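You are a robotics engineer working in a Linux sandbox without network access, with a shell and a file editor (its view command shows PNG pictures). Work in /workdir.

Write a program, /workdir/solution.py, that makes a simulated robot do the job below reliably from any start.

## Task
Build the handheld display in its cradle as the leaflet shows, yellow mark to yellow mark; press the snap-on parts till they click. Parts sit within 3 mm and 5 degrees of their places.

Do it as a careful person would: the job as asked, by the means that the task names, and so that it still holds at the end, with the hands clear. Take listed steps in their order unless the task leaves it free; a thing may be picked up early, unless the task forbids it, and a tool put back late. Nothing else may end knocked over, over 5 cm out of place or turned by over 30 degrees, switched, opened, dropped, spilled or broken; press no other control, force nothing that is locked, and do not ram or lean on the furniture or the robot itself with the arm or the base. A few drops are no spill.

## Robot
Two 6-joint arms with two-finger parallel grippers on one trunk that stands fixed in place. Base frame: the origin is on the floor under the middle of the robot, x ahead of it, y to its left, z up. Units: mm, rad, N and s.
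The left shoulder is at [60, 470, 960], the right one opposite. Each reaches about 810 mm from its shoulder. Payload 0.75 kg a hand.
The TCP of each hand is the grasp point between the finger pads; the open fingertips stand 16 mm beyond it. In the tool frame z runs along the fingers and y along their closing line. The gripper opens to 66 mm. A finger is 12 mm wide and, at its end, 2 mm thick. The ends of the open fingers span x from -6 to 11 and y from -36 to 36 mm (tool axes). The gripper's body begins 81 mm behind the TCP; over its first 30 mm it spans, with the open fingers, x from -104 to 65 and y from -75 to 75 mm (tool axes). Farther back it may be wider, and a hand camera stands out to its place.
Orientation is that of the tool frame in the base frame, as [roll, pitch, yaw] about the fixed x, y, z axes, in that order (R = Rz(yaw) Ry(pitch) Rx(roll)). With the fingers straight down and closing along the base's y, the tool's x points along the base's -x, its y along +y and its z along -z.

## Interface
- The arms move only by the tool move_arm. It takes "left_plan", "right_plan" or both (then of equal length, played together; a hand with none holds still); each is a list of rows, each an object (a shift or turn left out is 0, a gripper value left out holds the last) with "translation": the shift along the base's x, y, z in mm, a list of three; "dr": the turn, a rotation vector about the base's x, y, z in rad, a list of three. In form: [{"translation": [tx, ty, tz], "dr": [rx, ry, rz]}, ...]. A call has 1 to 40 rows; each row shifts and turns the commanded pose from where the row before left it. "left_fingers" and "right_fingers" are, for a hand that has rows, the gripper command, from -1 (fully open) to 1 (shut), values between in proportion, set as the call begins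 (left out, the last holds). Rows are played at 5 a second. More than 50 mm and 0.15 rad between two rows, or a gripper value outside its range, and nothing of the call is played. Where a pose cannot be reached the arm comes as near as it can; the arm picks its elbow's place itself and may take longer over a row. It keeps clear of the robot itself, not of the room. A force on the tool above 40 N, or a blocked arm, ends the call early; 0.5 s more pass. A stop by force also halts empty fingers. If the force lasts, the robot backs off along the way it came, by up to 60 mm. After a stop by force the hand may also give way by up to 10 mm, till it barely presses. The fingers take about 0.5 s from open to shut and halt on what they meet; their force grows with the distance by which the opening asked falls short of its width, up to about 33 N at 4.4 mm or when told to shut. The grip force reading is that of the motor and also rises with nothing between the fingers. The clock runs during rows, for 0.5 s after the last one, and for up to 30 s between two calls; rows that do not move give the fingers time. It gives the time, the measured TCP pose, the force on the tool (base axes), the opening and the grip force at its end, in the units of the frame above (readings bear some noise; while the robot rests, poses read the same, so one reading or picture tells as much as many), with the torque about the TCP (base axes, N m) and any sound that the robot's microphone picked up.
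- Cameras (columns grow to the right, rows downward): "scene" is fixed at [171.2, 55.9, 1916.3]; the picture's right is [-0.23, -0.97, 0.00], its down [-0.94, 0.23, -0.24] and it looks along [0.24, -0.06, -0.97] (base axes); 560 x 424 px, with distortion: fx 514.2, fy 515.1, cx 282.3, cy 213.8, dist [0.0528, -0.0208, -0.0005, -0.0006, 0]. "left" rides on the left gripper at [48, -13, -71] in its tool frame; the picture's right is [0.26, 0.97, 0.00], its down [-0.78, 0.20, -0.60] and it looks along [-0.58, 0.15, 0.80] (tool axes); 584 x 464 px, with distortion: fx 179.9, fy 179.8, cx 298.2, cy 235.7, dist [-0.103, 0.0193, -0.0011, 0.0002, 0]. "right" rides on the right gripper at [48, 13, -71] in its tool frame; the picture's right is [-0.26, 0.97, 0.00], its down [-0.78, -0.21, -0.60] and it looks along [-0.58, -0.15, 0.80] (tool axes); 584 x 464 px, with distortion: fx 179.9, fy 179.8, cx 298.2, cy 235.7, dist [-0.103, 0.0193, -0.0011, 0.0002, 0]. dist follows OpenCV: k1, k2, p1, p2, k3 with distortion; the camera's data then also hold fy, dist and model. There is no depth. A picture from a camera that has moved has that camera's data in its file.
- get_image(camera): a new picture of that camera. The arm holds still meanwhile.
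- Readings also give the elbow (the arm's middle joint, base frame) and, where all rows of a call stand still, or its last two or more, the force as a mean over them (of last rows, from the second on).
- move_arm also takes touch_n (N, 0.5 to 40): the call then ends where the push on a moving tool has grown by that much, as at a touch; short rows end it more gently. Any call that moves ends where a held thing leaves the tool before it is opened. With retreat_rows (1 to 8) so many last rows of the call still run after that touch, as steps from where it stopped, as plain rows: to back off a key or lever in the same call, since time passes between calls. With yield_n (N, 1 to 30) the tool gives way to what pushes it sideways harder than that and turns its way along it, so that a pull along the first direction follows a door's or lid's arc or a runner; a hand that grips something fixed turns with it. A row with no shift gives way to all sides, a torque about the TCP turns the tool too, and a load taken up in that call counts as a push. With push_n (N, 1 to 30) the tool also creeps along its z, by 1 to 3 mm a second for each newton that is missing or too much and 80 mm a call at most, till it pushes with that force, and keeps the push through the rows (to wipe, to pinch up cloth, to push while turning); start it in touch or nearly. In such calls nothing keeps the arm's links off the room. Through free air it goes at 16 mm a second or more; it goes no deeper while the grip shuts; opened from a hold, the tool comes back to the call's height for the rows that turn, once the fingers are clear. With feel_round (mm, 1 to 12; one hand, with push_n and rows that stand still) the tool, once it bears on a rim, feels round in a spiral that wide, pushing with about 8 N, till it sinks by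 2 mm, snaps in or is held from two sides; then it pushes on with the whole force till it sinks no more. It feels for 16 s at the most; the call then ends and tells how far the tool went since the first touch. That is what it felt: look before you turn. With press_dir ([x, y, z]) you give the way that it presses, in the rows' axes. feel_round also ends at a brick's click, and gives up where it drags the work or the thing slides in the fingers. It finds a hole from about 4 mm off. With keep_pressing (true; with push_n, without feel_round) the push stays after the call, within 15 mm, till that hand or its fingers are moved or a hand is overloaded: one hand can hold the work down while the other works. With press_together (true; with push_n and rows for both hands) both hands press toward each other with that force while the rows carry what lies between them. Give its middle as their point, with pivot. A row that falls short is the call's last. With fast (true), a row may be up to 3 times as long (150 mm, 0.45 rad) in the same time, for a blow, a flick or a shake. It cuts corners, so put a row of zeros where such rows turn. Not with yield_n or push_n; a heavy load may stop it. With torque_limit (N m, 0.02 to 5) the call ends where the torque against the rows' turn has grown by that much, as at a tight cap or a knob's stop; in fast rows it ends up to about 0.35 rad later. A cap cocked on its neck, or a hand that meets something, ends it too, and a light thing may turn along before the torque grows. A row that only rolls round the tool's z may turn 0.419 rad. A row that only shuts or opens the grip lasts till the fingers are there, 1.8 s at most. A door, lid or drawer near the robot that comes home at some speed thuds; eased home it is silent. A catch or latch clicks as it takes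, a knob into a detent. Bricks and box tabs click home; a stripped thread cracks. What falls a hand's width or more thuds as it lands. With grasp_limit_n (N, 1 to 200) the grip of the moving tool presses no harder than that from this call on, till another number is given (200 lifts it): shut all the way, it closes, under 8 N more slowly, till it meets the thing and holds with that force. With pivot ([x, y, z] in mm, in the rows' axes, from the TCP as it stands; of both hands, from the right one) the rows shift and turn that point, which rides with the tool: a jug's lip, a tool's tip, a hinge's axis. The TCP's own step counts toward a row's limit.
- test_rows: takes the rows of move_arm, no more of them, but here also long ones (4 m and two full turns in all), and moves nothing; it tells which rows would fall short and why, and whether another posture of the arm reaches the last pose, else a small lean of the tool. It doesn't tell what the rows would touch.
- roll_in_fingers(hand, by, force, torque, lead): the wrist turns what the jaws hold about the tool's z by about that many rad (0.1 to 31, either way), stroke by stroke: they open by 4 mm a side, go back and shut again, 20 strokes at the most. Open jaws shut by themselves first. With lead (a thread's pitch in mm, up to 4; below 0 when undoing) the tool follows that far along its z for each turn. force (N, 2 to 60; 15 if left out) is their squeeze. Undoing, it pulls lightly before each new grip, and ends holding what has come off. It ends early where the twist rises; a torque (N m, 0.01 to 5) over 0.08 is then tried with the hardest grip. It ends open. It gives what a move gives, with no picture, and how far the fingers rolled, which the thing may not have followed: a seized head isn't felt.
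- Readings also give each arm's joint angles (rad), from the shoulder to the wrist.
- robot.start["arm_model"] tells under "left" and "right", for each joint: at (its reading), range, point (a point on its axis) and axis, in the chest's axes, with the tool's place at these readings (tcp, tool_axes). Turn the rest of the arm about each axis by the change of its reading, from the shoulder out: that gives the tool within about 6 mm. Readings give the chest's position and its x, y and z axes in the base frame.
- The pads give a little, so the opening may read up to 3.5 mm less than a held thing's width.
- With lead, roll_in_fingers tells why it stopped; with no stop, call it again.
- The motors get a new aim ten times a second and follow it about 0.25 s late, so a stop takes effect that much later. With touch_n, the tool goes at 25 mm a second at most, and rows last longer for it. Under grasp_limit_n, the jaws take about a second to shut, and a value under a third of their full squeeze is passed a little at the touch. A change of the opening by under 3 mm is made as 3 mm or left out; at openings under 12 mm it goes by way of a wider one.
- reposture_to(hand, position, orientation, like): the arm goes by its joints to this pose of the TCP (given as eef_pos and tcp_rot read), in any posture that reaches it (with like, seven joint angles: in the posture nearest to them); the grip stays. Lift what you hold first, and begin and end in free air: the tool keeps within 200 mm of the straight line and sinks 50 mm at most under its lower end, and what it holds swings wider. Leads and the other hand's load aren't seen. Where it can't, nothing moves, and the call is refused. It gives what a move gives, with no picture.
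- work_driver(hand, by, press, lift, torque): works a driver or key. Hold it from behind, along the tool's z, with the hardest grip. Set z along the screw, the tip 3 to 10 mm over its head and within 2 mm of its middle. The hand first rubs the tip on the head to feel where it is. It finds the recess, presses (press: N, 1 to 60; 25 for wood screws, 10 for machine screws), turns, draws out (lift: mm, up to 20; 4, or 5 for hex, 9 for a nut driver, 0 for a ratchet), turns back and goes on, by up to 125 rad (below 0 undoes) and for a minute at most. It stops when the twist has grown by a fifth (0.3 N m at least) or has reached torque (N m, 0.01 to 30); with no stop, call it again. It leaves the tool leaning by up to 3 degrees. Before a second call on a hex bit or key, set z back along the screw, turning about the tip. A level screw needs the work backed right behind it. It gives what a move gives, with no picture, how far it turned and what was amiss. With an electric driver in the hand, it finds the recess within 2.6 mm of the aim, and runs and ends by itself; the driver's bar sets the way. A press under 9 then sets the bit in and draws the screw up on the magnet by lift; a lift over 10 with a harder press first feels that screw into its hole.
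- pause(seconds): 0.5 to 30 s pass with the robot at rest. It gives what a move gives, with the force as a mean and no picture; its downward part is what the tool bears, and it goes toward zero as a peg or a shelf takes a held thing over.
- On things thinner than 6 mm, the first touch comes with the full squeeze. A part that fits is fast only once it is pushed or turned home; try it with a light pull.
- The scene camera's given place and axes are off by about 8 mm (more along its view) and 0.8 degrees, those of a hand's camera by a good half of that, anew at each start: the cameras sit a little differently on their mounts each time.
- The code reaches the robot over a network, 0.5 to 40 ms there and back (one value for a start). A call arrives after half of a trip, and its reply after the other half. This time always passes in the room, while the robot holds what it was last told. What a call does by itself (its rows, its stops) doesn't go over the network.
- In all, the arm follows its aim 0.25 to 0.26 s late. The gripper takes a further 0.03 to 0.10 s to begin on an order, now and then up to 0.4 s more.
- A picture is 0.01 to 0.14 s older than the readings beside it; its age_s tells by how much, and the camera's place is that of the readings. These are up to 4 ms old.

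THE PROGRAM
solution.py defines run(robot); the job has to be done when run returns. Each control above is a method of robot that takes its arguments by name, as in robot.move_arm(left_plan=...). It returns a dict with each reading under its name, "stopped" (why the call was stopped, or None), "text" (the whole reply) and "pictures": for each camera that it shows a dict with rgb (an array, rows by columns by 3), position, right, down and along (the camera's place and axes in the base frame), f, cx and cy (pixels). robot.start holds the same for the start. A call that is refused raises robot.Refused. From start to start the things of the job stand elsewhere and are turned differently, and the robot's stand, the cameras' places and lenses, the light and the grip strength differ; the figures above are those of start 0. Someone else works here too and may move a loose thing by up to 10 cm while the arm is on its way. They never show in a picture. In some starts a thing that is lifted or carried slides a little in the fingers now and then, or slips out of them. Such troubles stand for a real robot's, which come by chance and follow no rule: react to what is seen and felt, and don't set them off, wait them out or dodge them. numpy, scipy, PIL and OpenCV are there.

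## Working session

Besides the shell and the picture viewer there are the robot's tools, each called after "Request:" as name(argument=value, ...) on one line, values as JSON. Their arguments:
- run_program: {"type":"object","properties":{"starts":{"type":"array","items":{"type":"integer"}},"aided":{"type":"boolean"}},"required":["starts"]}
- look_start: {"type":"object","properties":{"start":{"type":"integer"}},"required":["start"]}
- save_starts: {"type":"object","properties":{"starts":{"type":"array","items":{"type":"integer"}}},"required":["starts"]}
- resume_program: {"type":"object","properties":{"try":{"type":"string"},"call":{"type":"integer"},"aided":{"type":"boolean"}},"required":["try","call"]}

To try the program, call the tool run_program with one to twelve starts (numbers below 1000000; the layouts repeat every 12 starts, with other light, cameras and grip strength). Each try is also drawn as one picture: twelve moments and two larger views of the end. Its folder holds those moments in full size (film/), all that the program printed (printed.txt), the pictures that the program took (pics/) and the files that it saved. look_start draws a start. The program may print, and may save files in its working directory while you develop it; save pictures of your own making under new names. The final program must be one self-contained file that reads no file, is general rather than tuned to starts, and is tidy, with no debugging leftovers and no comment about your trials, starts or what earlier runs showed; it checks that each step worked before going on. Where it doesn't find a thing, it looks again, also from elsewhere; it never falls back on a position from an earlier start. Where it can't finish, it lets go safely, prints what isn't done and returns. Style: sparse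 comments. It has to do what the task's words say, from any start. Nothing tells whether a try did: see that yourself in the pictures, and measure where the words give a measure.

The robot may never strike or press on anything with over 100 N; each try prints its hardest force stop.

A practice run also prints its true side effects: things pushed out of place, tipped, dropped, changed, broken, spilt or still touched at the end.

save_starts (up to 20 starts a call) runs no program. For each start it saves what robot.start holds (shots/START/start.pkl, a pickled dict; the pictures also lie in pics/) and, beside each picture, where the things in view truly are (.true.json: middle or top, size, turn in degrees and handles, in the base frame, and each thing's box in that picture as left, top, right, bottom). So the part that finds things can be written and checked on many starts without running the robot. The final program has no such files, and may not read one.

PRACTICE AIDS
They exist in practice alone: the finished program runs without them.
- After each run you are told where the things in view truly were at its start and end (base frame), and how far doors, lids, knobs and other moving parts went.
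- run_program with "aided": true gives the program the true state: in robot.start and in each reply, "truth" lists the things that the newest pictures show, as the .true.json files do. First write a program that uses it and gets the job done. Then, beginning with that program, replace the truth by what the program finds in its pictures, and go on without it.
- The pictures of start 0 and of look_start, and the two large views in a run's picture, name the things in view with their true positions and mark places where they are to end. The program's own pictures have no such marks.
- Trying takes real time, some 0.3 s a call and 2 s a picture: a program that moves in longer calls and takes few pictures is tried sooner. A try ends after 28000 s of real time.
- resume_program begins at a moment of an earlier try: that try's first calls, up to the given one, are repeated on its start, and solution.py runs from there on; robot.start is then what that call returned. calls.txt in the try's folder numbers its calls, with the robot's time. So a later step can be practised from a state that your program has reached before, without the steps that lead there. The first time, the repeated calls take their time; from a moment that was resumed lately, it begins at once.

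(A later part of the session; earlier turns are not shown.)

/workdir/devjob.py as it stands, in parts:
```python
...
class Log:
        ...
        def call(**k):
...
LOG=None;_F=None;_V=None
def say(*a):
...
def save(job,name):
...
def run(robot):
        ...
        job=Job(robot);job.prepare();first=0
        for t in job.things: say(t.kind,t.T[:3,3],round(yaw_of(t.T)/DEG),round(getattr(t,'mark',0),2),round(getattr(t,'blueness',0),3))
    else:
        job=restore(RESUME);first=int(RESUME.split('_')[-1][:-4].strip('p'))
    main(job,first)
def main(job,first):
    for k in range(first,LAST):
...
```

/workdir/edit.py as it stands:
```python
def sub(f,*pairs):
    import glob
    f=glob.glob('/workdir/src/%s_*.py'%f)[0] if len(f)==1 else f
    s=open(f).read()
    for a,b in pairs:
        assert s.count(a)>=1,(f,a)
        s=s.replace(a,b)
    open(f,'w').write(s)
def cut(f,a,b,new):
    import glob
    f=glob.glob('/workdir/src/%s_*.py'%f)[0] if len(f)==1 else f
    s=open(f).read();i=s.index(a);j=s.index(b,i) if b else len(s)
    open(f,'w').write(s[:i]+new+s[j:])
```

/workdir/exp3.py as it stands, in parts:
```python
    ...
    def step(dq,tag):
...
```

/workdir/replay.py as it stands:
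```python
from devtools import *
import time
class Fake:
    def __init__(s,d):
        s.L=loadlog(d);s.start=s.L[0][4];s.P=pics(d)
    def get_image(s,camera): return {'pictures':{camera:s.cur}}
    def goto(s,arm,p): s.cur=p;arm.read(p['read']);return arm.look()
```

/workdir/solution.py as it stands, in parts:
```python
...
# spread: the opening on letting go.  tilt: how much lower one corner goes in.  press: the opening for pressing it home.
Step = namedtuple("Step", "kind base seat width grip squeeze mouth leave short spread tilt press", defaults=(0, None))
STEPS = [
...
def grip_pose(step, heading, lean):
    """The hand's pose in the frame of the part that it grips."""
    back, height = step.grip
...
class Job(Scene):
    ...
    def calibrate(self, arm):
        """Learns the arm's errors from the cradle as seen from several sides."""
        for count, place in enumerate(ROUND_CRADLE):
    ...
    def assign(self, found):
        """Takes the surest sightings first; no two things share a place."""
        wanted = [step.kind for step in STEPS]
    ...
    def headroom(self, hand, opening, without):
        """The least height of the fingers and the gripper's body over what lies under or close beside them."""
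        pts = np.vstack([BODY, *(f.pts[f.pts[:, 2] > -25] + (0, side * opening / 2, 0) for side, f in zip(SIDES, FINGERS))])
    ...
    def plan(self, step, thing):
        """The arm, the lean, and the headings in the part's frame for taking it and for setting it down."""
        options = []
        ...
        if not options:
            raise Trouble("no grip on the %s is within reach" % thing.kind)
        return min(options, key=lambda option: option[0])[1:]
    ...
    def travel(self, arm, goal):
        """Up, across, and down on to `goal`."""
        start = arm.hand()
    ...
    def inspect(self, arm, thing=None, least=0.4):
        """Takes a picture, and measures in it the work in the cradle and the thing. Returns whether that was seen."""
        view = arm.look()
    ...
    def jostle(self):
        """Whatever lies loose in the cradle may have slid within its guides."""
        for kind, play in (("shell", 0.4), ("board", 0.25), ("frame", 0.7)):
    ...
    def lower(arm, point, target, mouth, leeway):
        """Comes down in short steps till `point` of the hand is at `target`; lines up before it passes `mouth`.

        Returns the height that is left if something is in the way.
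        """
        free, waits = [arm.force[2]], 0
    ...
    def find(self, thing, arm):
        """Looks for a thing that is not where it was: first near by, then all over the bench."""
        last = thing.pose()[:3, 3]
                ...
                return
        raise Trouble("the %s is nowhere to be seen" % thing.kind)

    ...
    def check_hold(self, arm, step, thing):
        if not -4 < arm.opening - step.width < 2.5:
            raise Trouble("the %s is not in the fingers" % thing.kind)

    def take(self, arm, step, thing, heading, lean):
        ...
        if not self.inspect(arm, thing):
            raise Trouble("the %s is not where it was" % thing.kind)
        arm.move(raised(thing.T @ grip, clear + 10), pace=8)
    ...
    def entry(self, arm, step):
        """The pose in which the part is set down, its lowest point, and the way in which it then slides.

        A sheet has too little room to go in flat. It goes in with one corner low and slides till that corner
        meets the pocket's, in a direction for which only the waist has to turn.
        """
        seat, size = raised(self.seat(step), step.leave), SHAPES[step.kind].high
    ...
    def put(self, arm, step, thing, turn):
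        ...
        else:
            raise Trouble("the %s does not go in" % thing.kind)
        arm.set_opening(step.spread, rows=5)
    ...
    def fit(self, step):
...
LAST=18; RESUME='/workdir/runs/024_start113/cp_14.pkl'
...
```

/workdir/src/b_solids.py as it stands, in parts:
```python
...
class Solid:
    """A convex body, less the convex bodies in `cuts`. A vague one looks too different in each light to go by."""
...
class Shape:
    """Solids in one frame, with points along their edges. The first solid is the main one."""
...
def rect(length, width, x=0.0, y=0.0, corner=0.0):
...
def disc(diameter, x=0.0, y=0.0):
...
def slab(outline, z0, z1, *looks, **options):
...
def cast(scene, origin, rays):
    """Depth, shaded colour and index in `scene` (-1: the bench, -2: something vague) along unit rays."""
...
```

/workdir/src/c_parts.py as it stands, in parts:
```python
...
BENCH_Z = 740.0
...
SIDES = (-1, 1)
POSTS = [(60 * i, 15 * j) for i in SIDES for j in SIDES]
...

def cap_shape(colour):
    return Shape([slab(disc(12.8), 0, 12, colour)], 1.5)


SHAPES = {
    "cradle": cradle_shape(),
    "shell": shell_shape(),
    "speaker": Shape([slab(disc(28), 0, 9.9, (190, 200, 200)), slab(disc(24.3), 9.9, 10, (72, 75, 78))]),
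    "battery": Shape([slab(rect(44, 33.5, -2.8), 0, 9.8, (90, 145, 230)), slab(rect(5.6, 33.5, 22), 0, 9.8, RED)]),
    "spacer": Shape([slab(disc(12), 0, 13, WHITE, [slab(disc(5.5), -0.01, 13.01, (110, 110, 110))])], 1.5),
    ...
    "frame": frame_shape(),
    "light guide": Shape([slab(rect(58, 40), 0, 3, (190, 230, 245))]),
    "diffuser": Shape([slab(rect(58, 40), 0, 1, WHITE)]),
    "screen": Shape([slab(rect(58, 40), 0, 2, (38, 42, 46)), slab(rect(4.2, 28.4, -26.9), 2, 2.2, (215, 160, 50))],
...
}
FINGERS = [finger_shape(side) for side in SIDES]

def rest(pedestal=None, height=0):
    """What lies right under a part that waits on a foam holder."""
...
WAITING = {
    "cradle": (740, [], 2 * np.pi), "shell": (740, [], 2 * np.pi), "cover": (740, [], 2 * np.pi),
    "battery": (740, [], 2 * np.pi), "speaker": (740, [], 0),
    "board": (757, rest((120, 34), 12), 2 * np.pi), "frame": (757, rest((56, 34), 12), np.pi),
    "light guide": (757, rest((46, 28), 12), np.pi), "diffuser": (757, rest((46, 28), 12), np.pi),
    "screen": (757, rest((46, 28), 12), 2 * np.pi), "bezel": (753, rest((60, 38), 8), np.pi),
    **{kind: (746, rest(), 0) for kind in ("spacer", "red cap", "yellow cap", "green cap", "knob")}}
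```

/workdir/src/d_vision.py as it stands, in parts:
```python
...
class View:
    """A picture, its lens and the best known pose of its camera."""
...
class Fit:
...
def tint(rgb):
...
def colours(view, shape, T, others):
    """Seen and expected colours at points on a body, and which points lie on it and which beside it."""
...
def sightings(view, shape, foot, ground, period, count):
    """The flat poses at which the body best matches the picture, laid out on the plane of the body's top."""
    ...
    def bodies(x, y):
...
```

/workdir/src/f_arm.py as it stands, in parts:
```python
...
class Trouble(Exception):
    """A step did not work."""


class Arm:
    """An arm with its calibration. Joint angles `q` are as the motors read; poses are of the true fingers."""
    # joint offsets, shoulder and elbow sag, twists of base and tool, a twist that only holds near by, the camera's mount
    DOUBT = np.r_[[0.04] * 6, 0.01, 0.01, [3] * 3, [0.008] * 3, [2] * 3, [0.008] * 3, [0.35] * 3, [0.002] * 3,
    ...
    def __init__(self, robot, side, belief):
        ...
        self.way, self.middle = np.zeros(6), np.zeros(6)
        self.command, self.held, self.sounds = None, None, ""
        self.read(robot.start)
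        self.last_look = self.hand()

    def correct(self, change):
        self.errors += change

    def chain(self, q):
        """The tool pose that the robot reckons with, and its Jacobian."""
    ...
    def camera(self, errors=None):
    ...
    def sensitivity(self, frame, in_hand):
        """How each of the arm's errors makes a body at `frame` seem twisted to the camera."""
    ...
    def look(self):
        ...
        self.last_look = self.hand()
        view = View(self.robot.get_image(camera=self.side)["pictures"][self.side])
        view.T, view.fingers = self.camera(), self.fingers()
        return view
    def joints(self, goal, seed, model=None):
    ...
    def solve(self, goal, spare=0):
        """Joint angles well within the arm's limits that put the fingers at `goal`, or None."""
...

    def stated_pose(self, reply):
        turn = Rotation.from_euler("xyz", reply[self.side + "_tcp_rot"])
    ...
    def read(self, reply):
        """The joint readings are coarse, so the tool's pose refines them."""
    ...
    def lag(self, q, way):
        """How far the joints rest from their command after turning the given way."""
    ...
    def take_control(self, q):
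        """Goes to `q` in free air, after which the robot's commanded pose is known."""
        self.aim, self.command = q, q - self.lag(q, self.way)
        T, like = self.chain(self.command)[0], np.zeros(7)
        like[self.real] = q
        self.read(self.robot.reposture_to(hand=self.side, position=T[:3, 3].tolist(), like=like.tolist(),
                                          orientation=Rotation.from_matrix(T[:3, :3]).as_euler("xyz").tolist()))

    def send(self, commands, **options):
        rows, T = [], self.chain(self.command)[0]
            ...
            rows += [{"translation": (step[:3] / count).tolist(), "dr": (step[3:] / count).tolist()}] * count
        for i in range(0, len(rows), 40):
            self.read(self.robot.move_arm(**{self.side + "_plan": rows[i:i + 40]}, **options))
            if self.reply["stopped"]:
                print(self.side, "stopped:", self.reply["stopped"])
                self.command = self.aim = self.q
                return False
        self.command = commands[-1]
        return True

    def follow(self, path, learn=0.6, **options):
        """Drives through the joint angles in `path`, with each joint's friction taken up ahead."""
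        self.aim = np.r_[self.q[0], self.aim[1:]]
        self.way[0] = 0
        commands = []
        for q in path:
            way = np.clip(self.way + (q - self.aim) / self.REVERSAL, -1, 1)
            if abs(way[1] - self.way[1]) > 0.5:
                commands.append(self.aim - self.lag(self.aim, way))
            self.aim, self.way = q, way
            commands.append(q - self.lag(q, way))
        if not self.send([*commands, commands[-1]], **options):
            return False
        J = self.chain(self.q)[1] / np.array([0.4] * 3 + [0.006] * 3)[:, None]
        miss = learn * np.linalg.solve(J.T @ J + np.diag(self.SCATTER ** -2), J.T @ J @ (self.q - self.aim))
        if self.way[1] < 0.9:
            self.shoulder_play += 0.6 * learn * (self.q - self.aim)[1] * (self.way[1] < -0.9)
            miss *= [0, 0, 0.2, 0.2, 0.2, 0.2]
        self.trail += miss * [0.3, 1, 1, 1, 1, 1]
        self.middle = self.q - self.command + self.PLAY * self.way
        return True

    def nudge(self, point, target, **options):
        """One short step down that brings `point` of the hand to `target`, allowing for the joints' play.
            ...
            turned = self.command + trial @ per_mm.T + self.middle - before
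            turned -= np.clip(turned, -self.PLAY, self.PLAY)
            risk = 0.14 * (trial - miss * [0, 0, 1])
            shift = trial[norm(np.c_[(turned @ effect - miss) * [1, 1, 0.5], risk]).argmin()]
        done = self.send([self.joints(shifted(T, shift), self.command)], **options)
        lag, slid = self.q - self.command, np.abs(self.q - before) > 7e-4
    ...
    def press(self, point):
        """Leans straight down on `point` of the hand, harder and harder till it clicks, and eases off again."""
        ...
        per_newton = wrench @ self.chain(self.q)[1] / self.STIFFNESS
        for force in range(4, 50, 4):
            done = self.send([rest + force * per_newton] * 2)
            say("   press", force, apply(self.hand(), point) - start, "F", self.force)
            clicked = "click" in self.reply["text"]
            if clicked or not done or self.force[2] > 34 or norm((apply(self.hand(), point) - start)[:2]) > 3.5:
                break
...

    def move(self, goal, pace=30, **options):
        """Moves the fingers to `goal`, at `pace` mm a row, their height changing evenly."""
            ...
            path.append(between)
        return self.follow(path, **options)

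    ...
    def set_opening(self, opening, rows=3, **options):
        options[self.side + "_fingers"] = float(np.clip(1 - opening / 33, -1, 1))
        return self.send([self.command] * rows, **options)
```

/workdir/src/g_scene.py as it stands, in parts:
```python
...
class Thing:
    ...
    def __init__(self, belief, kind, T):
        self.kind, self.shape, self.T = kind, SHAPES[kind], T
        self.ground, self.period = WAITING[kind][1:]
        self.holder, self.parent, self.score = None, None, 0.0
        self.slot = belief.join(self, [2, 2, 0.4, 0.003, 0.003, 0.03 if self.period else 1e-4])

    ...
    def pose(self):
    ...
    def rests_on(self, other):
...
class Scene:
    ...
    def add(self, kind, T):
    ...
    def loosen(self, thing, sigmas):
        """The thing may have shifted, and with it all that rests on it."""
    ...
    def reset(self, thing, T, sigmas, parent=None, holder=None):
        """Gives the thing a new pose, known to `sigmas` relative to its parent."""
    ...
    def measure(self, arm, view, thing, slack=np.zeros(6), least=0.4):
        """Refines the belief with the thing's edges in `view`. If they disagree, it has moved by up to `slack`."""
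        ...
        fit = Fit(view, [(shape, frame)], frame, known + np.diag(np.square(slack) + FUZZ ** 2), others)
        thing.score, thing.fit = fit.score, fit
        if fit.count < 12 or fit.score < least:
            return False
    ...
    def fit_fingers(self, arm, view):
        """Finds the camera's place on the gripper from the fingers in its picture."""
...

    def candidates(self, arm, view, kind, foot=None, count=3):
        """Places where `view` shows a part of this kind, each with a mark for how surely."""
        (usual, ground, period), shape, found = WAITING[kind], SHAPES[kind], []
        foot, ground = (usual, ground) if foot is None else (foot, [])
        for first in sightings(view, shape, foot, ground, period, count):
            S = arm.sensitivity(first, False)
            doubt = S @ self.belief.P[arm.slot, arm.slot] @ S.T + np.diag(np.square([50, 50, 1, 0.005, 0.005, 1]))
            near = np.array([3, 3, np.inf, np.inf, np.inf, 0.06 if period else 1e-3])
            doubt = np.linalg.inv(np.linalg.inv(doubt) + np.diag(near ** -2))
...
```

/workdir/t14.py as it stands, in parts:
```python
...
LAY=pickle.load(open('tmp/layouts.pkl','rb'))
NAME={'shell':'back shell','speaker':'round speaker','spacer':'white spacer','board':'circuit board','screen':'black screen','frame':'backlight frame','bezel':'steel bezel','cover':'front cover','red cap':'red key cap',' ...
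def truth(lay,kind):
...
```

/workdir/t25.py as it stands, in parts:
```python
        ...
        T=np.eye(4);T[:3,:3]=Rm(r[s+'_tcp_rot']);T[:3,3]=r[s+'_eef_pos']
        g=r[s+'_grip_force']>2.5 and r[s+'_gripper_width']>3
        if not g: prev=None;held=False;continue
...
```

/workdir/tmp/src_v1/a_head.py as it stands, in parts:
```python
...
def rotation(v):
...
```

```bash
cd /workdir && cp -r src tmp/src_v2 && cat > /tmp/e1.py <<'E'
import sys;sys.path.insert(0,'/workdir')
from edit import *
# ---- parts
sub('c',('''def cap_shape(colour):
    return Shape([slab(disc(12.8), 0, 12, colour)], 1.5)
''','''def cap_shape(colour):
    return Shape([slab(disc(12.8), 0, 12, colour)], 1.5)


def tipped(shape):
    """A round part on its side, with its foot towards -x."""
    T = pose((-shape.high[2] / 2, 0, shape.high[0]), rotation((0, np.pi / 2, 0)))
    return Shape([Solid(apply(T, solid.pts), solid.colour) for solid in shape.solids], 1.5)
'''),('''FINGERS = [''','''SMALL = ("spacer", "red cap", "yellow cap", "green cap", "knob")
SHAPES.update({"tipped " + kind: tipped(SHAPES[kind]) for kind in SMALL})
FINGERS = ['''),('''    **{kind: (746, rest(), 0) for kind in ("spacer", "red cap", "yellow cap", "green cap", "knob")}}''',
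'''    **{kind: (746, rest(), 0) for kind in SMALL}, **{"tipped " + kind: (746, rest(), np.pi) for kind in SMALL}}'''))
# ---- arm
sub('f',('''    """A step did not work."""
''','''    """A step did not work."""


class Lost(Trouble):
    """A part is not where it should be."""
'''),
('''        self.command, self.held, self.sounds = None, None, ""
''','''        self.command, self.adrift, self.snaps = None, False, 0
'''),
('''        view = View(self.robot.get_image(camera=self.side)["pictures"][self.side])
''','''        view = View(self.call("get_image", camera=self.side)["pictures"][self.side])
'''),
('''    def stated_pose(self, reply):''','''    def call(self, control, **arguments):
        reply = getattr(self.robot, control)(**arguments)
        self.snaps += sum(line.count("snap") for line in reply["text"].splitlines() if line.startswith("heard"))
        return reply

    def stated_pose(self, reply):'''),
('''        self.aim, self.command = q, q - self.lag(q, self.way)
''','''        self.aim, self.command, self.adrift = q, q - self.lag(q, self.way), False
'''),
('''        self.read(self.robot.reposture_to(hand=self.side, position=T[:3, 3].tolist(), like=like.tolist(),
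                                          orientation=Rotation.from_matrix(T[:3, :3]).as_euler("xyz").tolist()))

''','''        self.read(self.call("reposture_to", hand=self.side, position=T[:3, 3].tolist(), like=like.tolist(),
                            orientation=Rotation.from_matrix(T[:3, :3]).as_euler("xyz").tolist()))

    def play(self, rows, **options):
        """Returns whether all rows were played."""
        self.read(self.call("move_arm", **{self.side + "_plan": rows}, **options))
        if self.reply["stopped"]:
            say("  STOP", self.reply["stopped"][:110])
            self.command, self.aim, self.adrift = self.q, self.q, False
            if "left the tool" in self.reply["stopped"]:
                raise Lost("the part slipped from the fingers")
        return not self.reply["stopped"]

'''),
('''        for i in range(0, len(rows), 40):
            self.read(self.robot.move_arm(**{self.side + "_plan": rows[i:i + 40]}, **options))
            if self.reply["stopped"]:
                print(self.side, "stopped:", self.reply["stopped"])
                self.command = self.aim = self.q
                return False
        self.command''','''        if not all(self.play(rows[i:i + 40], **options) for i in range(0, len(rows), 40)):
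            return False
        self.command'''),
('''    def follow(self, path, learn=0.6, **options):''','''    def follow(self, path):'''),
('''        if not self.send([*commands, commands[-1]], **options):
            return False
''','''        if not self.send([*commands, commands[-1]]):
            raise Trouble("the %s arm met something" % self.side)
        if self.adrift:
            self.take_control(self.aim)
'''),
('miss = learn * np','miss = 0.6 * np'),('0.6 * learn * (self.q','0.36 * (self.q'),
('''        self.middle = self.q - self.command + self.PLAY * self.way
        return True
''','''        self.middle = self.q - self.command + self.PLAY * self.way
'''),
('def nudge(self, point, target, **options):','def nudge(self, point, target):'),
('''            turned -= np.clip(turned, -self.PLAY, self.PLAY)
            risk = 0.14 * (trial - miss * [0, 0, 1])
''','''            risk = np.c_[0.14 * (trial - miss * [0, 0, 1]), 200 * np.maximum(self.PLAY[1] - turned[:, 1], 0)]
            turned -= np.clip(turned, -self.PLAY, self.PLAY)
'''),
('done = self.send([self.joints(shifted(T, shift), self.command)], **options)','self.send([self.joints(shifted(T, shift), self.command)])'),
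('''        self.aim = self.q
        return done

    def shift(self, d):
        done = self.send([self.joints(shifted(self.chain(self.command)[0], d), self.command)])
        self.aim = self.q
        return done
''','''        self.aim = self.q

    def shift(self, d):
        self.send([self.joints(shifted(self.chain(self.command)[0], d), self.command)])
        self.aim = self.q

    def bear(self, force, shifts=np.zeros((3, 3)), **options):
        """The robot itself keeps a downward push through the shifts, which leaves its command unknown."""
        self.adrift = True
        self.play([{"translation": d.tolist()} for d in shifts], push_n=force, press_dir=[0, 0, -1], **options)
        self.command, self.aim = self.q - self.middle + self.PLAY * self.way, self.q
        if not self.adrift:
            self.command = self.q
'''),
('''        for force in range(4, 50, 4):
''','''        snaps = self.snaps
        for force in range(4, 54, 4):
'''),
('''            clicked = "click" in self.reply["text"]
            if clicked or not done or self.force[2] > 34 or norm((apply(self.hand(), point) - start)[:2]) > 3.5:''',
'''            if self.snaps > snaps or not done or norm((apply(self.hand(), point) - start)[:2]) > 4:'''),
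('''        self.aim = self.q
        return clicked
''','''        self.aim = self.q
'''),
('def move(self, goal, pace=30, **options):','def move(self, goal, pace=30):'),
('return self.follow(path, **options)','self.follow(path)'),
('        return self.send([self.command] * rows, **options)','        self.send([self.command] * rows, **options)'))
# ---- scene
sub('g',('''        self.kind, self.shape, self.T = kind, SHAPES[kind], T
        self.ground, self.period = WAITING[kind][1:]
        self.holder, self.parent, self.score = None, None, 0.0
''','''        self.become(kind)
        self.T, self.holder, self.parent = T, None, None
'''),('''    def correct(self, change):
        self.T = self.T''','''    def become(self, kind):
        self.kind, self.shape = kind, SHAPES[kind]
        self.ground, self.period = WAITING[kind][1:]

    def correct(self, change):
        self.T = self.T'''),
('thing.score, thing.fit = fit.score, fit','thing.fit = fit'),
('if fit.count < 12 or','if fit.count < 8 or'),
('''    def candidates(self, arm, view, kind, foot=None, count=3):''','''    def candidates(self, arm, view, kind, foot=None):'''),
('''        for first in sightings(view, shape, foot, ground, period, count):''','''        radius = norm(shape.high[:2])
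        for first in sightings(view, shape, foot, ground, period, 9 if radius < 18 else 4):'''),
('0.06 if period else 1e-3])','max(0.06, 1.7 / radius) if period else 1e-3])'),
('''np.diag(np.square([50, 50, 1, 0.005, 0.005, 1]))''','''np.diag(np.square([50, 50, *lie, 1]))'''),
('''        foot, ground = (usual, ground) if foot is None else (foot, [])
''','''        foot, ground, lie = (usual, ground, (1, 0.005, 0.005)) if foot is None else (foot, [], (3, 0.03, 0.03))
'''))
E
python3 /tmp/e1.py && cat > src/h_job.py <<'E'
# ---------------------------------------------------------------- the job

# base, seat: the part it is put on, and where.  grip: how far behind the part's middle and how high the fingers end.
# mouth, leave, short: heights over the seat where it may first touch, where it is let go, and what it may lack of that.
# spread: the opening on letting go.  tilt: how much lower one corner goes in.
# press: for a snap-on part, the opening of the fingers that press it and the height of the face they press on.
Step = namedtuple("Step", "kind base seat width grip squeeze mouth leave short spread tilt press", defaults=(0, None))
STEPS = [
    Step("shell", "cradle", (0, 0, 10), 57.7, (0, 5), 25, 10.5, 0, 2.5, 66),
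    Step("speaker", "shell", (30.2, 0, 3.9), 27.7, (1, 5), 20, 3, 0, 1.5, 35),
    Step("battery", "shell", (-20, 0, 4.7), 33.5, (2, 4), 20, 2, 0, 1.3, 39),
    *(Step("spacer", "shell", (*post, 3.8), 12, (1, 7.5), 20, 20.2, 7, 8, 20) for post in POSTS),
    Step("board", "shell", (0, 0, 16.8), 46, (0, -2), 20, 7.2, 1, 2.5, 56),
    Step("frame", "board", (-20, 0, 1.6), 46, (22, 6.5), 16, 4.8, 1.4, 2, 58, press=(0, 5.8)),
    Step("light guide", "frame", (0, 0, 5.8), 40, (1, -0.7), 7, 6.2, 0, 3, 58, 3.5),
    Step("diffuser", "frame", (0, 0, 8.8), 40, (1, -2), 4, 3.2, 0, 2, 58, -3.2),
    Step("screen", "frame", (0, 0, 9.8), 40, (1, -1.5), 6, 2.2, 0, 1.5, 58, 3),
    Step("bezel", "frame", (0, 0, 8), 50.4, (1, 0.5), 12, 4, 1, 2, 60, press=(41, 5)),
    Step("cover", "shell", (0, 0, 13.5), 58, (0, 8), 25, 12, 0.5, 3, 66, press=(44, 22)),
    *(Step(kind, "board", (27, y, 20), 12.8, (1, 5), 20, 4.6, 0, 2.8, 19, press=(0, 12))
      for kind, y in (("red cap", 16), ("yellow cap", 0), ("green cap", -16))),
    Step("knob", "board", (54, 0, 20), 21.5, (1, 7), 20, 8.8, 0, 5, 28, press=(0, 16))]

TIP = np.array([-2.3, 0, 16.5])
BODY = [(-104, y, z) for y in range(-75, 76, 10) for z in (-81, -111)]
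CARRY = 836
# places of a hand: x, y on its own side, z, heading inwards and lean in degrees
PARK = (380, 520, 930, 90, 0)
SURVEY = [(480, 110, 885, 90, 8), (480, 240, 885, 90, 0), (480, 360, 885, 90, 0), (480, 480, 885, 90, 0)]
FARTHER = [(600, 420, 900, 30, 20), (580, 220, 900, 30, 25), (330, 60, 900, 90, 0), (300, 330, 900, 90, 0)]
ROUND_CRADLE = [(490, 40, 850, 90, 20), (470, 60, 840, 135, 20), (450, 30, 840, 60, 30), (430, 40, 850, 20, 25),
                (500, 0, 835, 90, 28)]


def station(arm, place):
    x, y, z, heading, lean = place
    return pose((x, arm.sign * y, z), leaning(-arm.sign * heading * DEG, lean * DEG))


def raised(T, height):
    return shifted(T, (0, 0, height))


def bearing(arm, point):
    return np.arctan2(*(point[:2] - arm.points[1, :2])[::-1])


def grip_pose(step, heading, lean):
    """The hand's pose in the frame of the part that it grips."""
    back, height = step.grip
    return flat(0, 0, height, heading) @ pose((-back, 0, 0), leaning(0, lean)) @ pose(-TIP)


def wide(step):
    return min(step.width + 14, 66)


def spread(thing, sideways, upward, tilt, turn):
    return np.array([sideways, sideways, upward, tilt, tilt, turn if thing.period else 1e-4])


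class Job(Scene):
    def __init__(self, robot):
        super().__init__(robot)
        self.built = {}

    # ---- finding things

    def calibrate(self, arm):
        """Learns the arm's errors from the cradle as seen from several sides."""
        seen = 0
        for place in ROUND_CRADLE * 2:
            arm.move(station(arm, place))
            view = arm.look()
            if not seen:
                self.fit_fingers(arm, view)
                view.T = arm.camera()
                mark, T, _ = max(self.candidates(arm, view, "cradle"), key=lambda one: one[0], default=(0, 0, 0))
                say("cradle mark", mark)
                if mark < 0.08:
                    continue
                if "cradle" not in self.built:
                    self.built["cradle"] = self.add("cradle", T)
                    self.loosen(self.built["cradle"], np.array([30, 30, 0, 0, 0, 0.1]))
                cradle, level = self.built["cradle"], [0, 1, 5]
                H = self.belief.rows((cradle.slot, np.eye(6)), (arm.slot, arm.sensitivity(cradle.T, False)))
                self.belief.update(H[level], untwist(inv(cradle.T) @ T)[level], np.diag([5, 5, 0.05]) ** 2)
            seen += self.measure(arm, view, cradle)
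            if seen < 3:
                self.belief.loosen(arm.slot, np.r_[0.15 * arm.DOUBT[:20], np.zeros(12)])
            if seen == len(ROUND_CRADLE):
                break
        if seen < 3:
            raise Trouble("the cradle is not to be seen")

    def survey(self, arm):
        found = []
        for place in SURVEY:
            arm.move(station(arm, place))
            view = arm.look()
            self.fit_fingers(arm, view)
            self.measure(arm, view, self.built["cradle"])
            view.T = arm.camera()
            for kind in sorted({step.kind for step in STEPS}):
                found += [(*one, kind) for one in self.candidates(arm, view, kind)]
        return found

    @staticmethod
    def clearance(point, things):
        return min((norm(np.maximum(np.abs(apply(inv(t.T), point)[:2]) - t.shape.high[:2], 0)) for t in things),
                   default=np.inf)

    def vacant(self, kind, T, things):
        """Whether a part of this kind could lie at `T` without sharing its place with one of `things`."""
        return abs(T[1, 3]) < 620 and self.clearance(T[:3, 3], things) > 0.7 * min(SHAPES[kind].high[:2])

    def assign(self, found):
        """Takes the surest sightings first; no two things share a place."""
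        wanted, blueness = [step.kind for step in STEPS], {}
        for mark, T, view, kind in sorted(found, key=lambda one: -one[0]):
            if mark > 0.15 and kind in wanted and self.vacant(kind, T, self.things):
                wanted.remove(kind)
                thing = self.add(kind, T)
                self.loosen(thing, spread(thing, 3, 0, 0, 0.02))
                say(kind, T[:3, 3], round(yaw_of(T) / DEG), round(mark, 2))
                if kind in ("diffuser", "light guide"):
                    seen, _, on, _ = colours(view, thing.shape, T, view.fingers)
                    blueness[thing] = np.median(tint(seen[on]) @ (-1, 0, 1))
        if len(blueness) == 2:
            for thing, kind in zip(sorted(blueness, key=blueness.get), ("diffuser", "light guide")):
                thing.become(kind)

    def surface(self, points, without=None):
        """The height of whatever is known to lie under each point."""
        eye = np.r_[np.mean(points, 0)[:2], 20000]
        rays = (points - eye) / norm(points - eye)[:, None]
        return eye[2] + cast(self.bodies(without), eye, rays)[0] * rays[:, 2]

    def lookout(self, point, back):
        """An arm and a pose from which its camera sees `point` from above, or from `back` mm behind."""
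        for arm, lean in product(sorted(self.arms, key=lambda arm: -arm.sign * point[1]), (30, 15, 0)):
            heading = bearing(arm, point) - arm.sign * 25 * DEG
            T = flat(*point[:2], max(point[2] + 75, CARRY + 10), heading) @ pose((-back, 0, 0), leaning(0, lean * DEG))
            if arm.solve(T) is not None:
                return [(arm, T)]
        return []

    def sight(self, arm, goal, step, thing):
        """The surest sighting of the thing from `goal`, on whatever and whichever way up it lies."""
        self.make_way(arm)
        self.travel(arm, goal)
        arm.set_opening(66)
        view, found = arm.look(), [(0, None, None, None)]
        loose = [t for t in self.things if t is not thing and not t.rests_on(self.built["cradle"])]
        for kind in sorted({step.kind, "tipped " + step.kind} & SHAPES.keys()):
            for foot in (None, BENCH_Z + 3, self.seat(step)[2, 3] + 3):
                for mark, T, _ in self.candidates(arm, view, kind, foot):
                    inside = self.clearance(T[:3, 3], [self.built["cradle"]]) < 1
                    under = self.surface(T[None, :3, 3], thing)[0]
                    if self.vacant(kind, T, loose) and under < T[2, 3] + 8 and (inside or T[2, 3] < 758):
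                        found.append((mark, T, kind, foot))
        say("  sight", [(round(float(m), 2), T[:3, 3], k) for m, T, k, _ in sorted(found[1:], key=lambda f: -f[0])[:4]])
        return max(found, key=lambda one: one[0])

    def find(self, step, thing):
        """Looks for a thing that is not where it was: first near by, then all over the bench."""
        last = np.r_[thing.pose()[:2, 3], BENCH_Z]
        self.reset(thing, flat(*last[:2], 0), np.zeros(6))
        arms = sorted(self.arms, key=lambda arm: -arm.sign * last[1])
        spots = [*self.lookout(last, 45), *self.lookout(last, -45),
                 *((arm, station(arm, place)) for arm in arms for place in SURVEY + FARTHER)]
        for arm, goal in spots:
            mark, T, kind, foot = self.sight(arm, goal, step, thing)
            for arm, goal in self.lookout(T[:3, 3], 35) if mark > 0.2 else ():
                mark, T, kind, foot = self.sight(arm, goal, step, thing)
                if mark > 0.3:
                    thing.become(kind)
                    self.reset(thing, T, spread(thing, 2, 0.4, 0.003, 1 / thing.shape.high[0]))
                    if foot is not None or step.kind in SMALL:
                        thing.ground = thing.ground if foot is None else []
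                        self.loosen(thing, spread(thing, 1, 4, 0.06 * (step.kind not in SMALL), 0))
                    return
        raise Trouble("the %s is nowhere to be seen" % step.kind)

    # ---- planning

    def headroom(self, hand, opening, without):
        """The least height of the fingers and the gripper's body over what lies under or close beside them."""
        pts = np.vstack([BODY, *(f.pts[f.pts[:, 2] > -25] + (0, side * opening / 2, 0) for side, f in zip(SIDES, FINGERS))])
        pts = (apply(hand, pts)[:, None] + np.array([(*p, 0) for p in rect(3, 3)])).reshape(-1, 3)
        return (pts[:, 2] - self.surface(pts, without)).min()

    def headings(self, arm, step, thing, T, lean, opening):
        """For each heading in which the part can be held at `T`: its cost, and the roll of the wrist."""
        ways = {}
        for heading in (0, 180) if thing.period else range(0, 360, 15):
            inwards = -arm.sign * wrap(yaw_of(T) + heading * DEG - bearing(arm, T[:3, 3])) / DEG
            hand = T @ grip_pose(step, heading * DEG, lean * DEG)
            q = arm.solve(hand, 5) if -100 < inwards < 120 else None
            if q is not None and arm.solve(raised(hand, 60), 5) is not None:
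                ways[heading] = (abs(inwards - 30) / 40 + 0.7 * (inwards < 8)
                                 + 2 * max(0, 3 - max(self.headroom(hand, opening, thing), -3)), q[5])
        return ways

    def plan(self, step, thing):
        """The arm, the lean, and the headings in the part's frame for taking it and for setting it down."""
        options = []
        # At a lean of 30 degrees the camera looks straight down on the fingertips.
        for lean, arm in product(sorted(range(9, 43, 3), key=lambda lean: abs(lean - 31)), self.arms):
            cost = abs(lean - 31) / 4
            if any(option[0] < cost + 1 for option in options) or arm.sign * thing.T[1, 3] < -150:
                continue
            takes = self.headings(arm, step, thing, thing.T, lean, wide(step))
            puts = self.headings(arm, step, thing, self.entry(arm, step)[0], lean, step.spread) if takes else {}
            options += [(takes[a][0] + puts[b][0] + cost + 0.3 * abs(takes[a][1] - puts[b][1]), arm, lean * DEG, a * DEG, b * DEG)
                        for a, b in product(takes, puts) if a == b or thing.period <= np.pi]
        return min(options, key=lambda option: option[0])[1:] if options else None

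    def seat(self, step):
        return self.built[step.base].T @ pose(step.seat)

    def entry(self, arm, step):
        """The pose in which the part is set down, its lowest point, and the way in which it then slides.

        A sheet has too little room to go in flat. It goes in with one corner low and slides till that corner
        meets the pocket's, in a direction for which only the waist has to turn.
        """
        seat, size = raised(self.seat(step), step.leave), SHAPES[step.kind].high
        if not step.tilt:
            return seat, np.zeros(3), np.zeros(3)
        way = np.cross(seat[:3, 3] - arm.points[1], (0, 0, np.sign(step.tilt)))
        x, y = np.sign(way @ seat[:3, :2])
        turn = rotation(np.array([-y / size[1], x / size[0], 0]) * abs(step.tilt) / 2)
        corner = size * (x, y, 0)
        return seat @ pose(corner - (1.8 * x, 1.8 * y, 0), turn) @ pose(-corner), corner, way / norm(way)

    def free_spot(self, thing):
        """A place on the bench before the cradle, as far as may be from other things."""
        spots = [apply(self.built["cradle"].T, (x, -70 - thing.shape.high[1] - 25, 0)) for x in (0, -30, 30)]
        others = [t for t in self.things if t is not thing]
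        return max(spots, key=lambda spot: min(self.clearance(spot, others), 40))

    # ---- moving and looking

    def travel(self, arm, goal):
        """Up, across, and down on to `goal`."""
        start = arm.hand()
        far = norm(gap(start, goal)[:2]) > 25
        level = max(CARRY if far else 0, goal[2, 3] + 10)
        if start[2, 3] < level - 4:
            self.rise(arm, level)
        if far:
            over = raised(goal, level - goal[2, 3])
            arm.move(over if arm.solve(over) is not None else goal)
        arm.move(goal, pace=8)

    @staticmethod
    def rise(arm, level=CARRY):
        if arm.hand()[2, 3] < level - 4:
            arm.move(raised(arm.hand(), level - arm.hand()[2, 3]), pace=10)

    def make_way(self, arm):
        for other in self.arms:
            if other is not arm and abs(other.hand()[1, 3]) < 500:
                self.park(other)

    def park(self, arm):
        self.rise(arm)
        arm.move(station(arm, PARK))

    def inspect(self, arm, thing=None, least=0.4):
        """Takes a picture, and measures in it the work in the cradle and the thing. Returns whether that was seen."""
        view = arm.look()
        marks = [self.built[kind] for kind in ("cradle", "shell", "board", "frame", "cover") if kind in self.built]
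        near = norm(gap(arm.hand(), marks[0].T)[:2]) < 150
        for mark in marks if near else ():
            if mark is not thing:
                self.measure(arm, view, mark, self.slack(mark), 0.35)
        return thing is not None and self.measure(arm, view, thing, self.slack(thing), least)

    @staticmethod
    def slack(thing):
        if thing.holder:
            return np.array([2.5, 0.1, 2.5, 0.02, 0.08, 0.02 * bool(thing.period)])
        return spread(thing, 1, 0.1, 0, 0.02) * (0 if thing.kind == "cradle" else 0.5 if thing.parent else 4)

    def jostle(self):
        """Whatever lies loose in the cradle may have slid within its guides."""
        for kind, play in (("shell", 0.4), ("board", 0.25), ("frame", 0.05)):
            if kind in self.built:
                self.loosen(self.built[kind], play * np.array([1, 0.8, 0, 0, 0, 0.5 / self.built[kind].shape.high[0]]))

    @staticmethod
    def lower(arm, point, target, mouth=0, leeway=1.0):
        """Comes down in short steps till `point` of the hand is at `target`; lines up before it passes `mouth`.

        Returns the height that is left if something is in the way.
        """
        free, waits, owed, wanted = [arm.force[2]], 0, 0, np.inf
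        for _ in range(30):
            miss = apply(arm.hand(), point) - target
            height, pressing = miss[2], arm.force[2] - np.median(free)
            owed = 0.8 * owed + max(height - wanted, -owed)
            say("   nudge", miss, "F", arm.force)
            if height < 0.4 or pressing > 3.5 or owed > 6.5:
                break
            drop = min(height, 2.8)
            if height > mouth + 1:
                free.append(arm.force[2])
            if mouth + 0.3 < height < mouth + 3.5 and norm(miss[:2]) > leeway and waits < 4:
                drop, waits = max(0.3, (height - mouth - 1) / 2), waits + 1
            wanted = height - drop
            arm.nudge(point, target + (0, 0, wanted))
        return height

    # ---- handling

    @staticmethod
    def holds(arm, step):
        return -4 < arm.opening - step.width < 2.5

    def check_hold(self, arm, step):
        if not self.holds(arm, step):
            raise Lost("the %s is not in the fingers" % step.kind)

    def take(self, arm, step, thing, heading, lean):
        grip, clear = grip_pose(step, heading, lean), max(thing.shape.face - step.grip[1], 0)
        self.make_way(arm)
        above = raised(thing.T @ grip, clear + 35)
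        behind = shifted(above, -40 * np.r_[above[:2, 0] / norm(above[:2, 0]), 0])
        self.travel(arm, behind if not thing.parent and arm.solve(behind) is not None else above)
        arm.set_opening(wide(step))
        if not (self.inspect(arm, thing) or thing.parent):
            raise Lost("the %s is not where it was" % step.kind)
        if not thing.parent:
            arm.move(raised(thing.T @ grip, clear + 25), pace=12)
        arm.move(raised(thing.T @ grip, clear + 10), pace=8)
        # From straight above, the knob is hardly darker than its holder.
        if not (self.inspect(arm, thing) or thing.parent or step.kind == "knob"):
            raise Lost("the %s is not where it was" % step.kind)
        if self.lower(arm, TIP, apply(thing.T @ grip, TIP)) > max(clear - 1.5, 4):
            raise Lost("the fingers do not get down beside the %s" % step.kind)
        arm.set_opening(0, rows=10, grasp_limit_n=step.squeeze)
        say("  gripped", arm.opening, arm.reply[arm.side + "_grip_force"], arm.force)
        self.check_hold(arm, step)
        T = inv(arm.hand()) @ thing.T @ flat(0, 0, 0, gap(thing.T @ grip, arm.hand())[5])
        T[1, 3] = 0
        thing.ground = []
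        self.reset(thing, T, spread(thing, 0.7, 0.5, 0.015, 0.015) * [1, 0.2, 1, 1, 1, 1], holder=arm)
        self.rise(arm)
        self.check_hold(arm, step)

    def set_down(self, arm, step, thing, axes):
        """Leaves the held thing on the bench, the hand's axes being as given."""
        goal = pose((0, 0, 0), axes) @ thing.T
        lowest = min(apply(goal, thing.shape.corners)[:, 2].min(), apply(pose((0, 0, 0), axes), FINGERS[0].pts)[:, 2].min())
        hand = pose(self.free_spot(thing) - (*goal[:2, 3], lowest), axes)
        self.travel(arm, raised(hand, 14))
        self.lower(arm, TIP, apply(hand, TIP))
        arm.set_opening(wide(step), rows=5)
        self.reset(thing, thing.pose(), spread(thing, 2, 1, 0.02, 0.03))
        self.rise(arm)

    def slide(self, arm, step, thing, corner, way):
        seat = self.seat(step)
        for _ in range(4):
            lack = ((corner - apply(inv(seat) @ thing.pose(), corner)) * np.sign(corner))[:2].max() + 0.8
            say("   slide", apply(inv(seat) @ thing.pose(), corner) - corner, "F", arm.force)
            if lack < 0.3:
                break
            arm.shift(way * min(1.4 * lack + 0.5, 3))
        return apply(inv(seat) @ thing.pose(), corner)[2]

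    def feel(self, arm, step, thing):
        """Feels round for the pin or the ring that a round part goes on. Returns the height that is then left."""
        arm.bear(20 if step.press else 5, feel_round=3)
        height = thing.pose()[2, 3] - self.seat(step)[2, 3] - step.leave
        say("  felt", thing.pose()[:3, 3] - self.seat(step)[:3, 3])
        if height < -3:
            arm.move(raised(arm.hand(), -height), pace=4)
        return height

    def put(self, arm, step, thing, turn):
        def goal(height):
            return raised(self.entry(arm, step)[0] @ flat(0, 0, 0, turn) @ inv(thing.T), height)

        def report(word):
            say("  " + word, untwist(inv(self.seat(step) @ flat(0, 0, 0, turn)) @ thing.pose()) * [1, 1, 1, 1e3, 1e3, 1e3])

        snaps = arm.snaps
        for attempt in range(3):
            beside = apply(self.built["cradle"].T, (0, -85, 0))[:2]
            self.travel(arm, pose((*beside, max(CARRY, goal(25)[2, 3])), goal(0)[:3, :3]))
            self.check_hold(arm, step)
            self.belief.loosen(thing.slot, 0.3 * self.slack(thing) * (attempt > 0))
            self.inspect(arm, thing)
            for height in (30, 10):
                self.travel(arm, goal(step.mouth + height))
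                self.check_hold(arm, step)
                self.inspect(arm, thing, 0.6)
            report("hover")
            T, corner, way = self.entry(arm, step)
            beyond = 2 if step.tilt else 0
            left = self.lower(arm, apply(thing.T, corner), apply(T, corner) - (0, 0, beyond), step.mouth - step.leave + beyond,
                              1.0 if step.tilt else 0.6)
            if step.tilt:
                left = self.slide(arm, step, thing, corner, way)
            elif not thing.period and arm.snaps == snaps and left < step.mouth + 4 and (step.press or left > step.short):
                left = self.feel(arm, step, thing)
            self.jostle()
            report("down")
            if left < step.short or arm.snaps > snaps:
                break
        else:
            raise Trouble("the %s does not go in" % step.kind)
        self.check_hold(arm, step)
        arm.set_opening(step.spread, rows=5)

    def settle(self, step, thing, loose):
        """From now on the thing is taken to lie in its seat."""
        self.jostle()
        self.reset(thing, self.seat(step), spread(thing, 0.8, 1.2, 0.004, 0.02) * (1 if loose else 0.4), self.built[step.base])

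    def overlook(self, arm, step, thing):
        """Looks straight down on a part in its seat, with the fingers out of the way. Returns how far off it lies."""
        self.rise(arm)
        arm.set_opening(66)
        over = shifted(arm.hand(), (thing.T[:3, 3] - arm.camera()[:3, 3]) * [1, 1, 0])
        if arm.solve(over) is not None:
            arm.move(over)
        seen = self.inspect(arm, thing, 0.33)
        off = untwist(inv(self.seat(step)) @ thing.T)
        say("  left", seen, off * [1, 1, 1, 1e3, 1e3, 1e3])
        return np.abs(off[:2]).max() + abs(off[5]) * thing.shape.high[0] * bool(thing.period) if seen else np.inf

    def touch(self, arm, thing, opening, face, heading, lean):
        """Rests the fingertips on the middle of the thing."""
        hand = thing.T @ flat(0, 0, face, heading) @ pose((0, 0, 0), leaning(0, lean)) @ pose(-TIP)
        self.rise(arm, hand[2, 3] + 22)
        arm.set_opening(opening, rows=6, grasp_limit_n=20)
        self.travel(arm, raised(hand, 12))
        self.lower(arm, TIP, apply(hand, TIP) - (0, 0, 6), 8, 0.8)
        say("  touch", apply(inv(thing.T) @ arm.hand(), TIP) - (0, 0, face))

    def rub(self, arm, thing, heading, lean):
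        """Circles lightly on a sheet with the fingertips, so that an edge left on the rim slips in."""
        self.touch(arm, thing, 0, thing.shape.face, heading, lean)
        angle = np.arange(37) * np.pi / 6
        path = np.minimum(5, 1.6 * np.minimum(angle, angle[::-1]))[:, None] * np.c_[np.cos(angle), np.sin(angle), 0 * angle]
        arm.bear(3, np.diff(path, axis=0))
        say("  rubbed", apply(inv(thing.T) @ arm.hand(), TIP) - (0, 0, thing.shape.face), arm.force)

    def place(self, step, thing):
        """One go at taking a part, seating it, and checking that it sits."""
        plan = self.plan(step, thing)
        if plan is None:
            raise Trouble("no grip on the %s is within reach" % step.kind)
        arm, lean, taking, putting = plan
        say(step.kind, arm.side, np.array([lean, taking, putting]) / DEG)
        if thing.period <= np.pi:
            turn = taking - putting * bool(thing.period)
            thing.T, taking = thing.T @ flat(0, 0, 0, turn), taking - turn
        self.take(arm, step, thing, taking, lean)
        snaps = arm.snaps
        self.put(arm, step, thing, putting - taking)
        self.settle(step, thing, arm.snaps == snaps)
        if step.tilt:
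            self.rub(arm, thing, putting, lean)
            self.settle(step, thing, False)
        off = self.overlook(arm, step, thing)
        for _ in range(2):
            if step.press and arm.snaps == snaps:
                self.touch(arm, thing, *step.press, putting, lean)
                arm.press(TIP)
                self.settle(step, thing, arm.snaps == snaps)
                off = self.overlook(arm, step, thing)
        if step.press and arm.snaps == snaps:
            raise Trouble("the %s does not click" % step.kind)
        if not step.press and off > 2.2 and not (step.tilt and off == np.inf):
            raise (Lost if off == np.inf else Trouble)("the %s does not sit right" % step.kind)
        self.built[step.kind] = thing

    def recover(self, step, thing):
        """Lays down what is still held and draws the hands back."""
        arm = thing.holder
        if arm and self.holds(arm, step):
            turns = [rotation((0, 0, a * DEG)) @ thing.T[:3, :3].T for a in range(0, 360, 15)]
            self.set_down(arm, step, thing, min(turns, key=lambda axes: norm(axes - arm.hand()[:3, :3]).sum()))
        for arm in self.arms:
            if arm.hand()[2, 3] < CARRY - 4:
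                arm.set_opening(max(arm.opening, wide(step)))
                self.rise(arm)

    def install(self, step):
        thing = next((t for t in self.things if t.kind == step.kind and not t.parent), None)
        lost = thing is None
        thing = thing or self.add(step.kind, flat(*self.seat(step)[:2, 3], 0))
        for _ in range(7):
            if lost:
                self.find(step, thing)
            try:
                if thing.kind == step.kind:
                    return self.place(step, thing)
                self.stand_up(step, thing)
                lost = True
            except Trouble as trouble:
                print(trouble)
                say("TROUBLE", trouble)
                lost = isinstance(trouble, Lost)
                try:
                    self.recover(step, thing)
                except Lost:
                    lost = True
        raise Trouble("the %s could not be fitted" % step.kind)

    def prepare(self):
        found = []
        for arm in self.arms:
            arm.take_control(arm.solve(station(arm, PARK)))
        for arm in self.arms:
            self.fit_fingers(arm, arm.look())
            self.calibrate(arm)
            found += self.survey(arm)
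            arm.move(station(arm, PARK))
        self.assign(found)
E
python3 - <<'E'
import sys;sys.path.insert(0,'/workdir')
from edit import *
cut('/workdir/devjob.py',"        for t in job.things: say(t.kind","    else:\n        job=restore","")
cut('/workdir/devjob.py',"def main(job,first):",None,'''def truth(*word):
    return [(t['name'][-9:],t['centre'],t.get('yaw'),t.get('tilt')) for t in LOG.last.get('truth',[]) if any(w in t['name'] for w in word)]
def main(job,first):
    for k in range(first,LAST):
        save(job,k);job.install(STEPS[k])
    save(job,LAST)
    for arm in job.arms: job.park(arm)
''')
E
cat t14.py
```

```text
from replay import *
import sys
G=load(*'abcdefgh');globals().update(G)
np.set_printoptions(precision=1,suppress=True,linewidth=220)
LAY=pickle.load(open('tmp/layouts.pkl','rb'))
NAME={'shell':'back shell','speaker':'round speaker','spacer':'white spacer','board':'circuit board','screen':'black screen','frame':'backlight frame','bezel':'steel bezel','cover':'front cover','red cap':'red key cap','yellow cap':'yellow key cap','green cap':'green key cap','knob':'black wheel cap'}
def truth(lay,kind):
    o=[t for t in LAY[lay].values() if t['name']==NAME.get(kind,kind) and 'yaw' in t]
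    if not o and kind in('green cap','knob'):
        y=np.array(truth(lay,'yellow cap')[0]['centre']);r=np.array(truth(lay,'red cap')[0]['centre'])
        o=[{'centre':y+(y-r)*(1 if kind=='green cap' else 2),'yaw':0}]
    return o[:4 if kind=='spacer' else 1]
if __name__=='__main__':
  R=Fake('runs/018_start108')
  for lay in map(int,sys.argv[1:]):
    J=Job(R);J.built['cradle']=J.add('cradle',flat(500,-8,740,-np.pi/2));t0=time.time()
    for k in {s.kind for s in STEPS}:
        for t in truth(lay,k): J.add(k,flat(*t['centre'][:2],WAITING[k][0],t['yaw']*DEG))
    out=[]
    for step in STEPS:
        c=[t for t in J.things if t.kind==step.kind and not t.parent]
        if not c: out.append(step.kind+' missing');continue
        thing=c[0];seat=J.seat(step)
        try:
            arm,lean,a,b=J.plan(step,thing)
            out.append('%s %s%.0f (%.0f/%.0f %.0f/%.0f)'%(step.kind[:5],arm.side[0],lean/DEG,wrap(a+yaw_of(thing.T))/DEG,J.headroom(thing.T@grip_pose(step,a,lean),min(step.width+14,66),thing),wrap(b+yaw_of(seat))/DEG,J.headroom(J.entry(arm,step)[0]@grip_pose(step,b,lean),step.spread,thing)))
        except Trouble as e: out.append(step.kind+' FAIL')
        thing.T=seat;thing.parent=J.built[step.base];J.built[step.kind]=thing
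    print(lay,'%.0fs'%(time.time()-t0),'; '.join(out))
```

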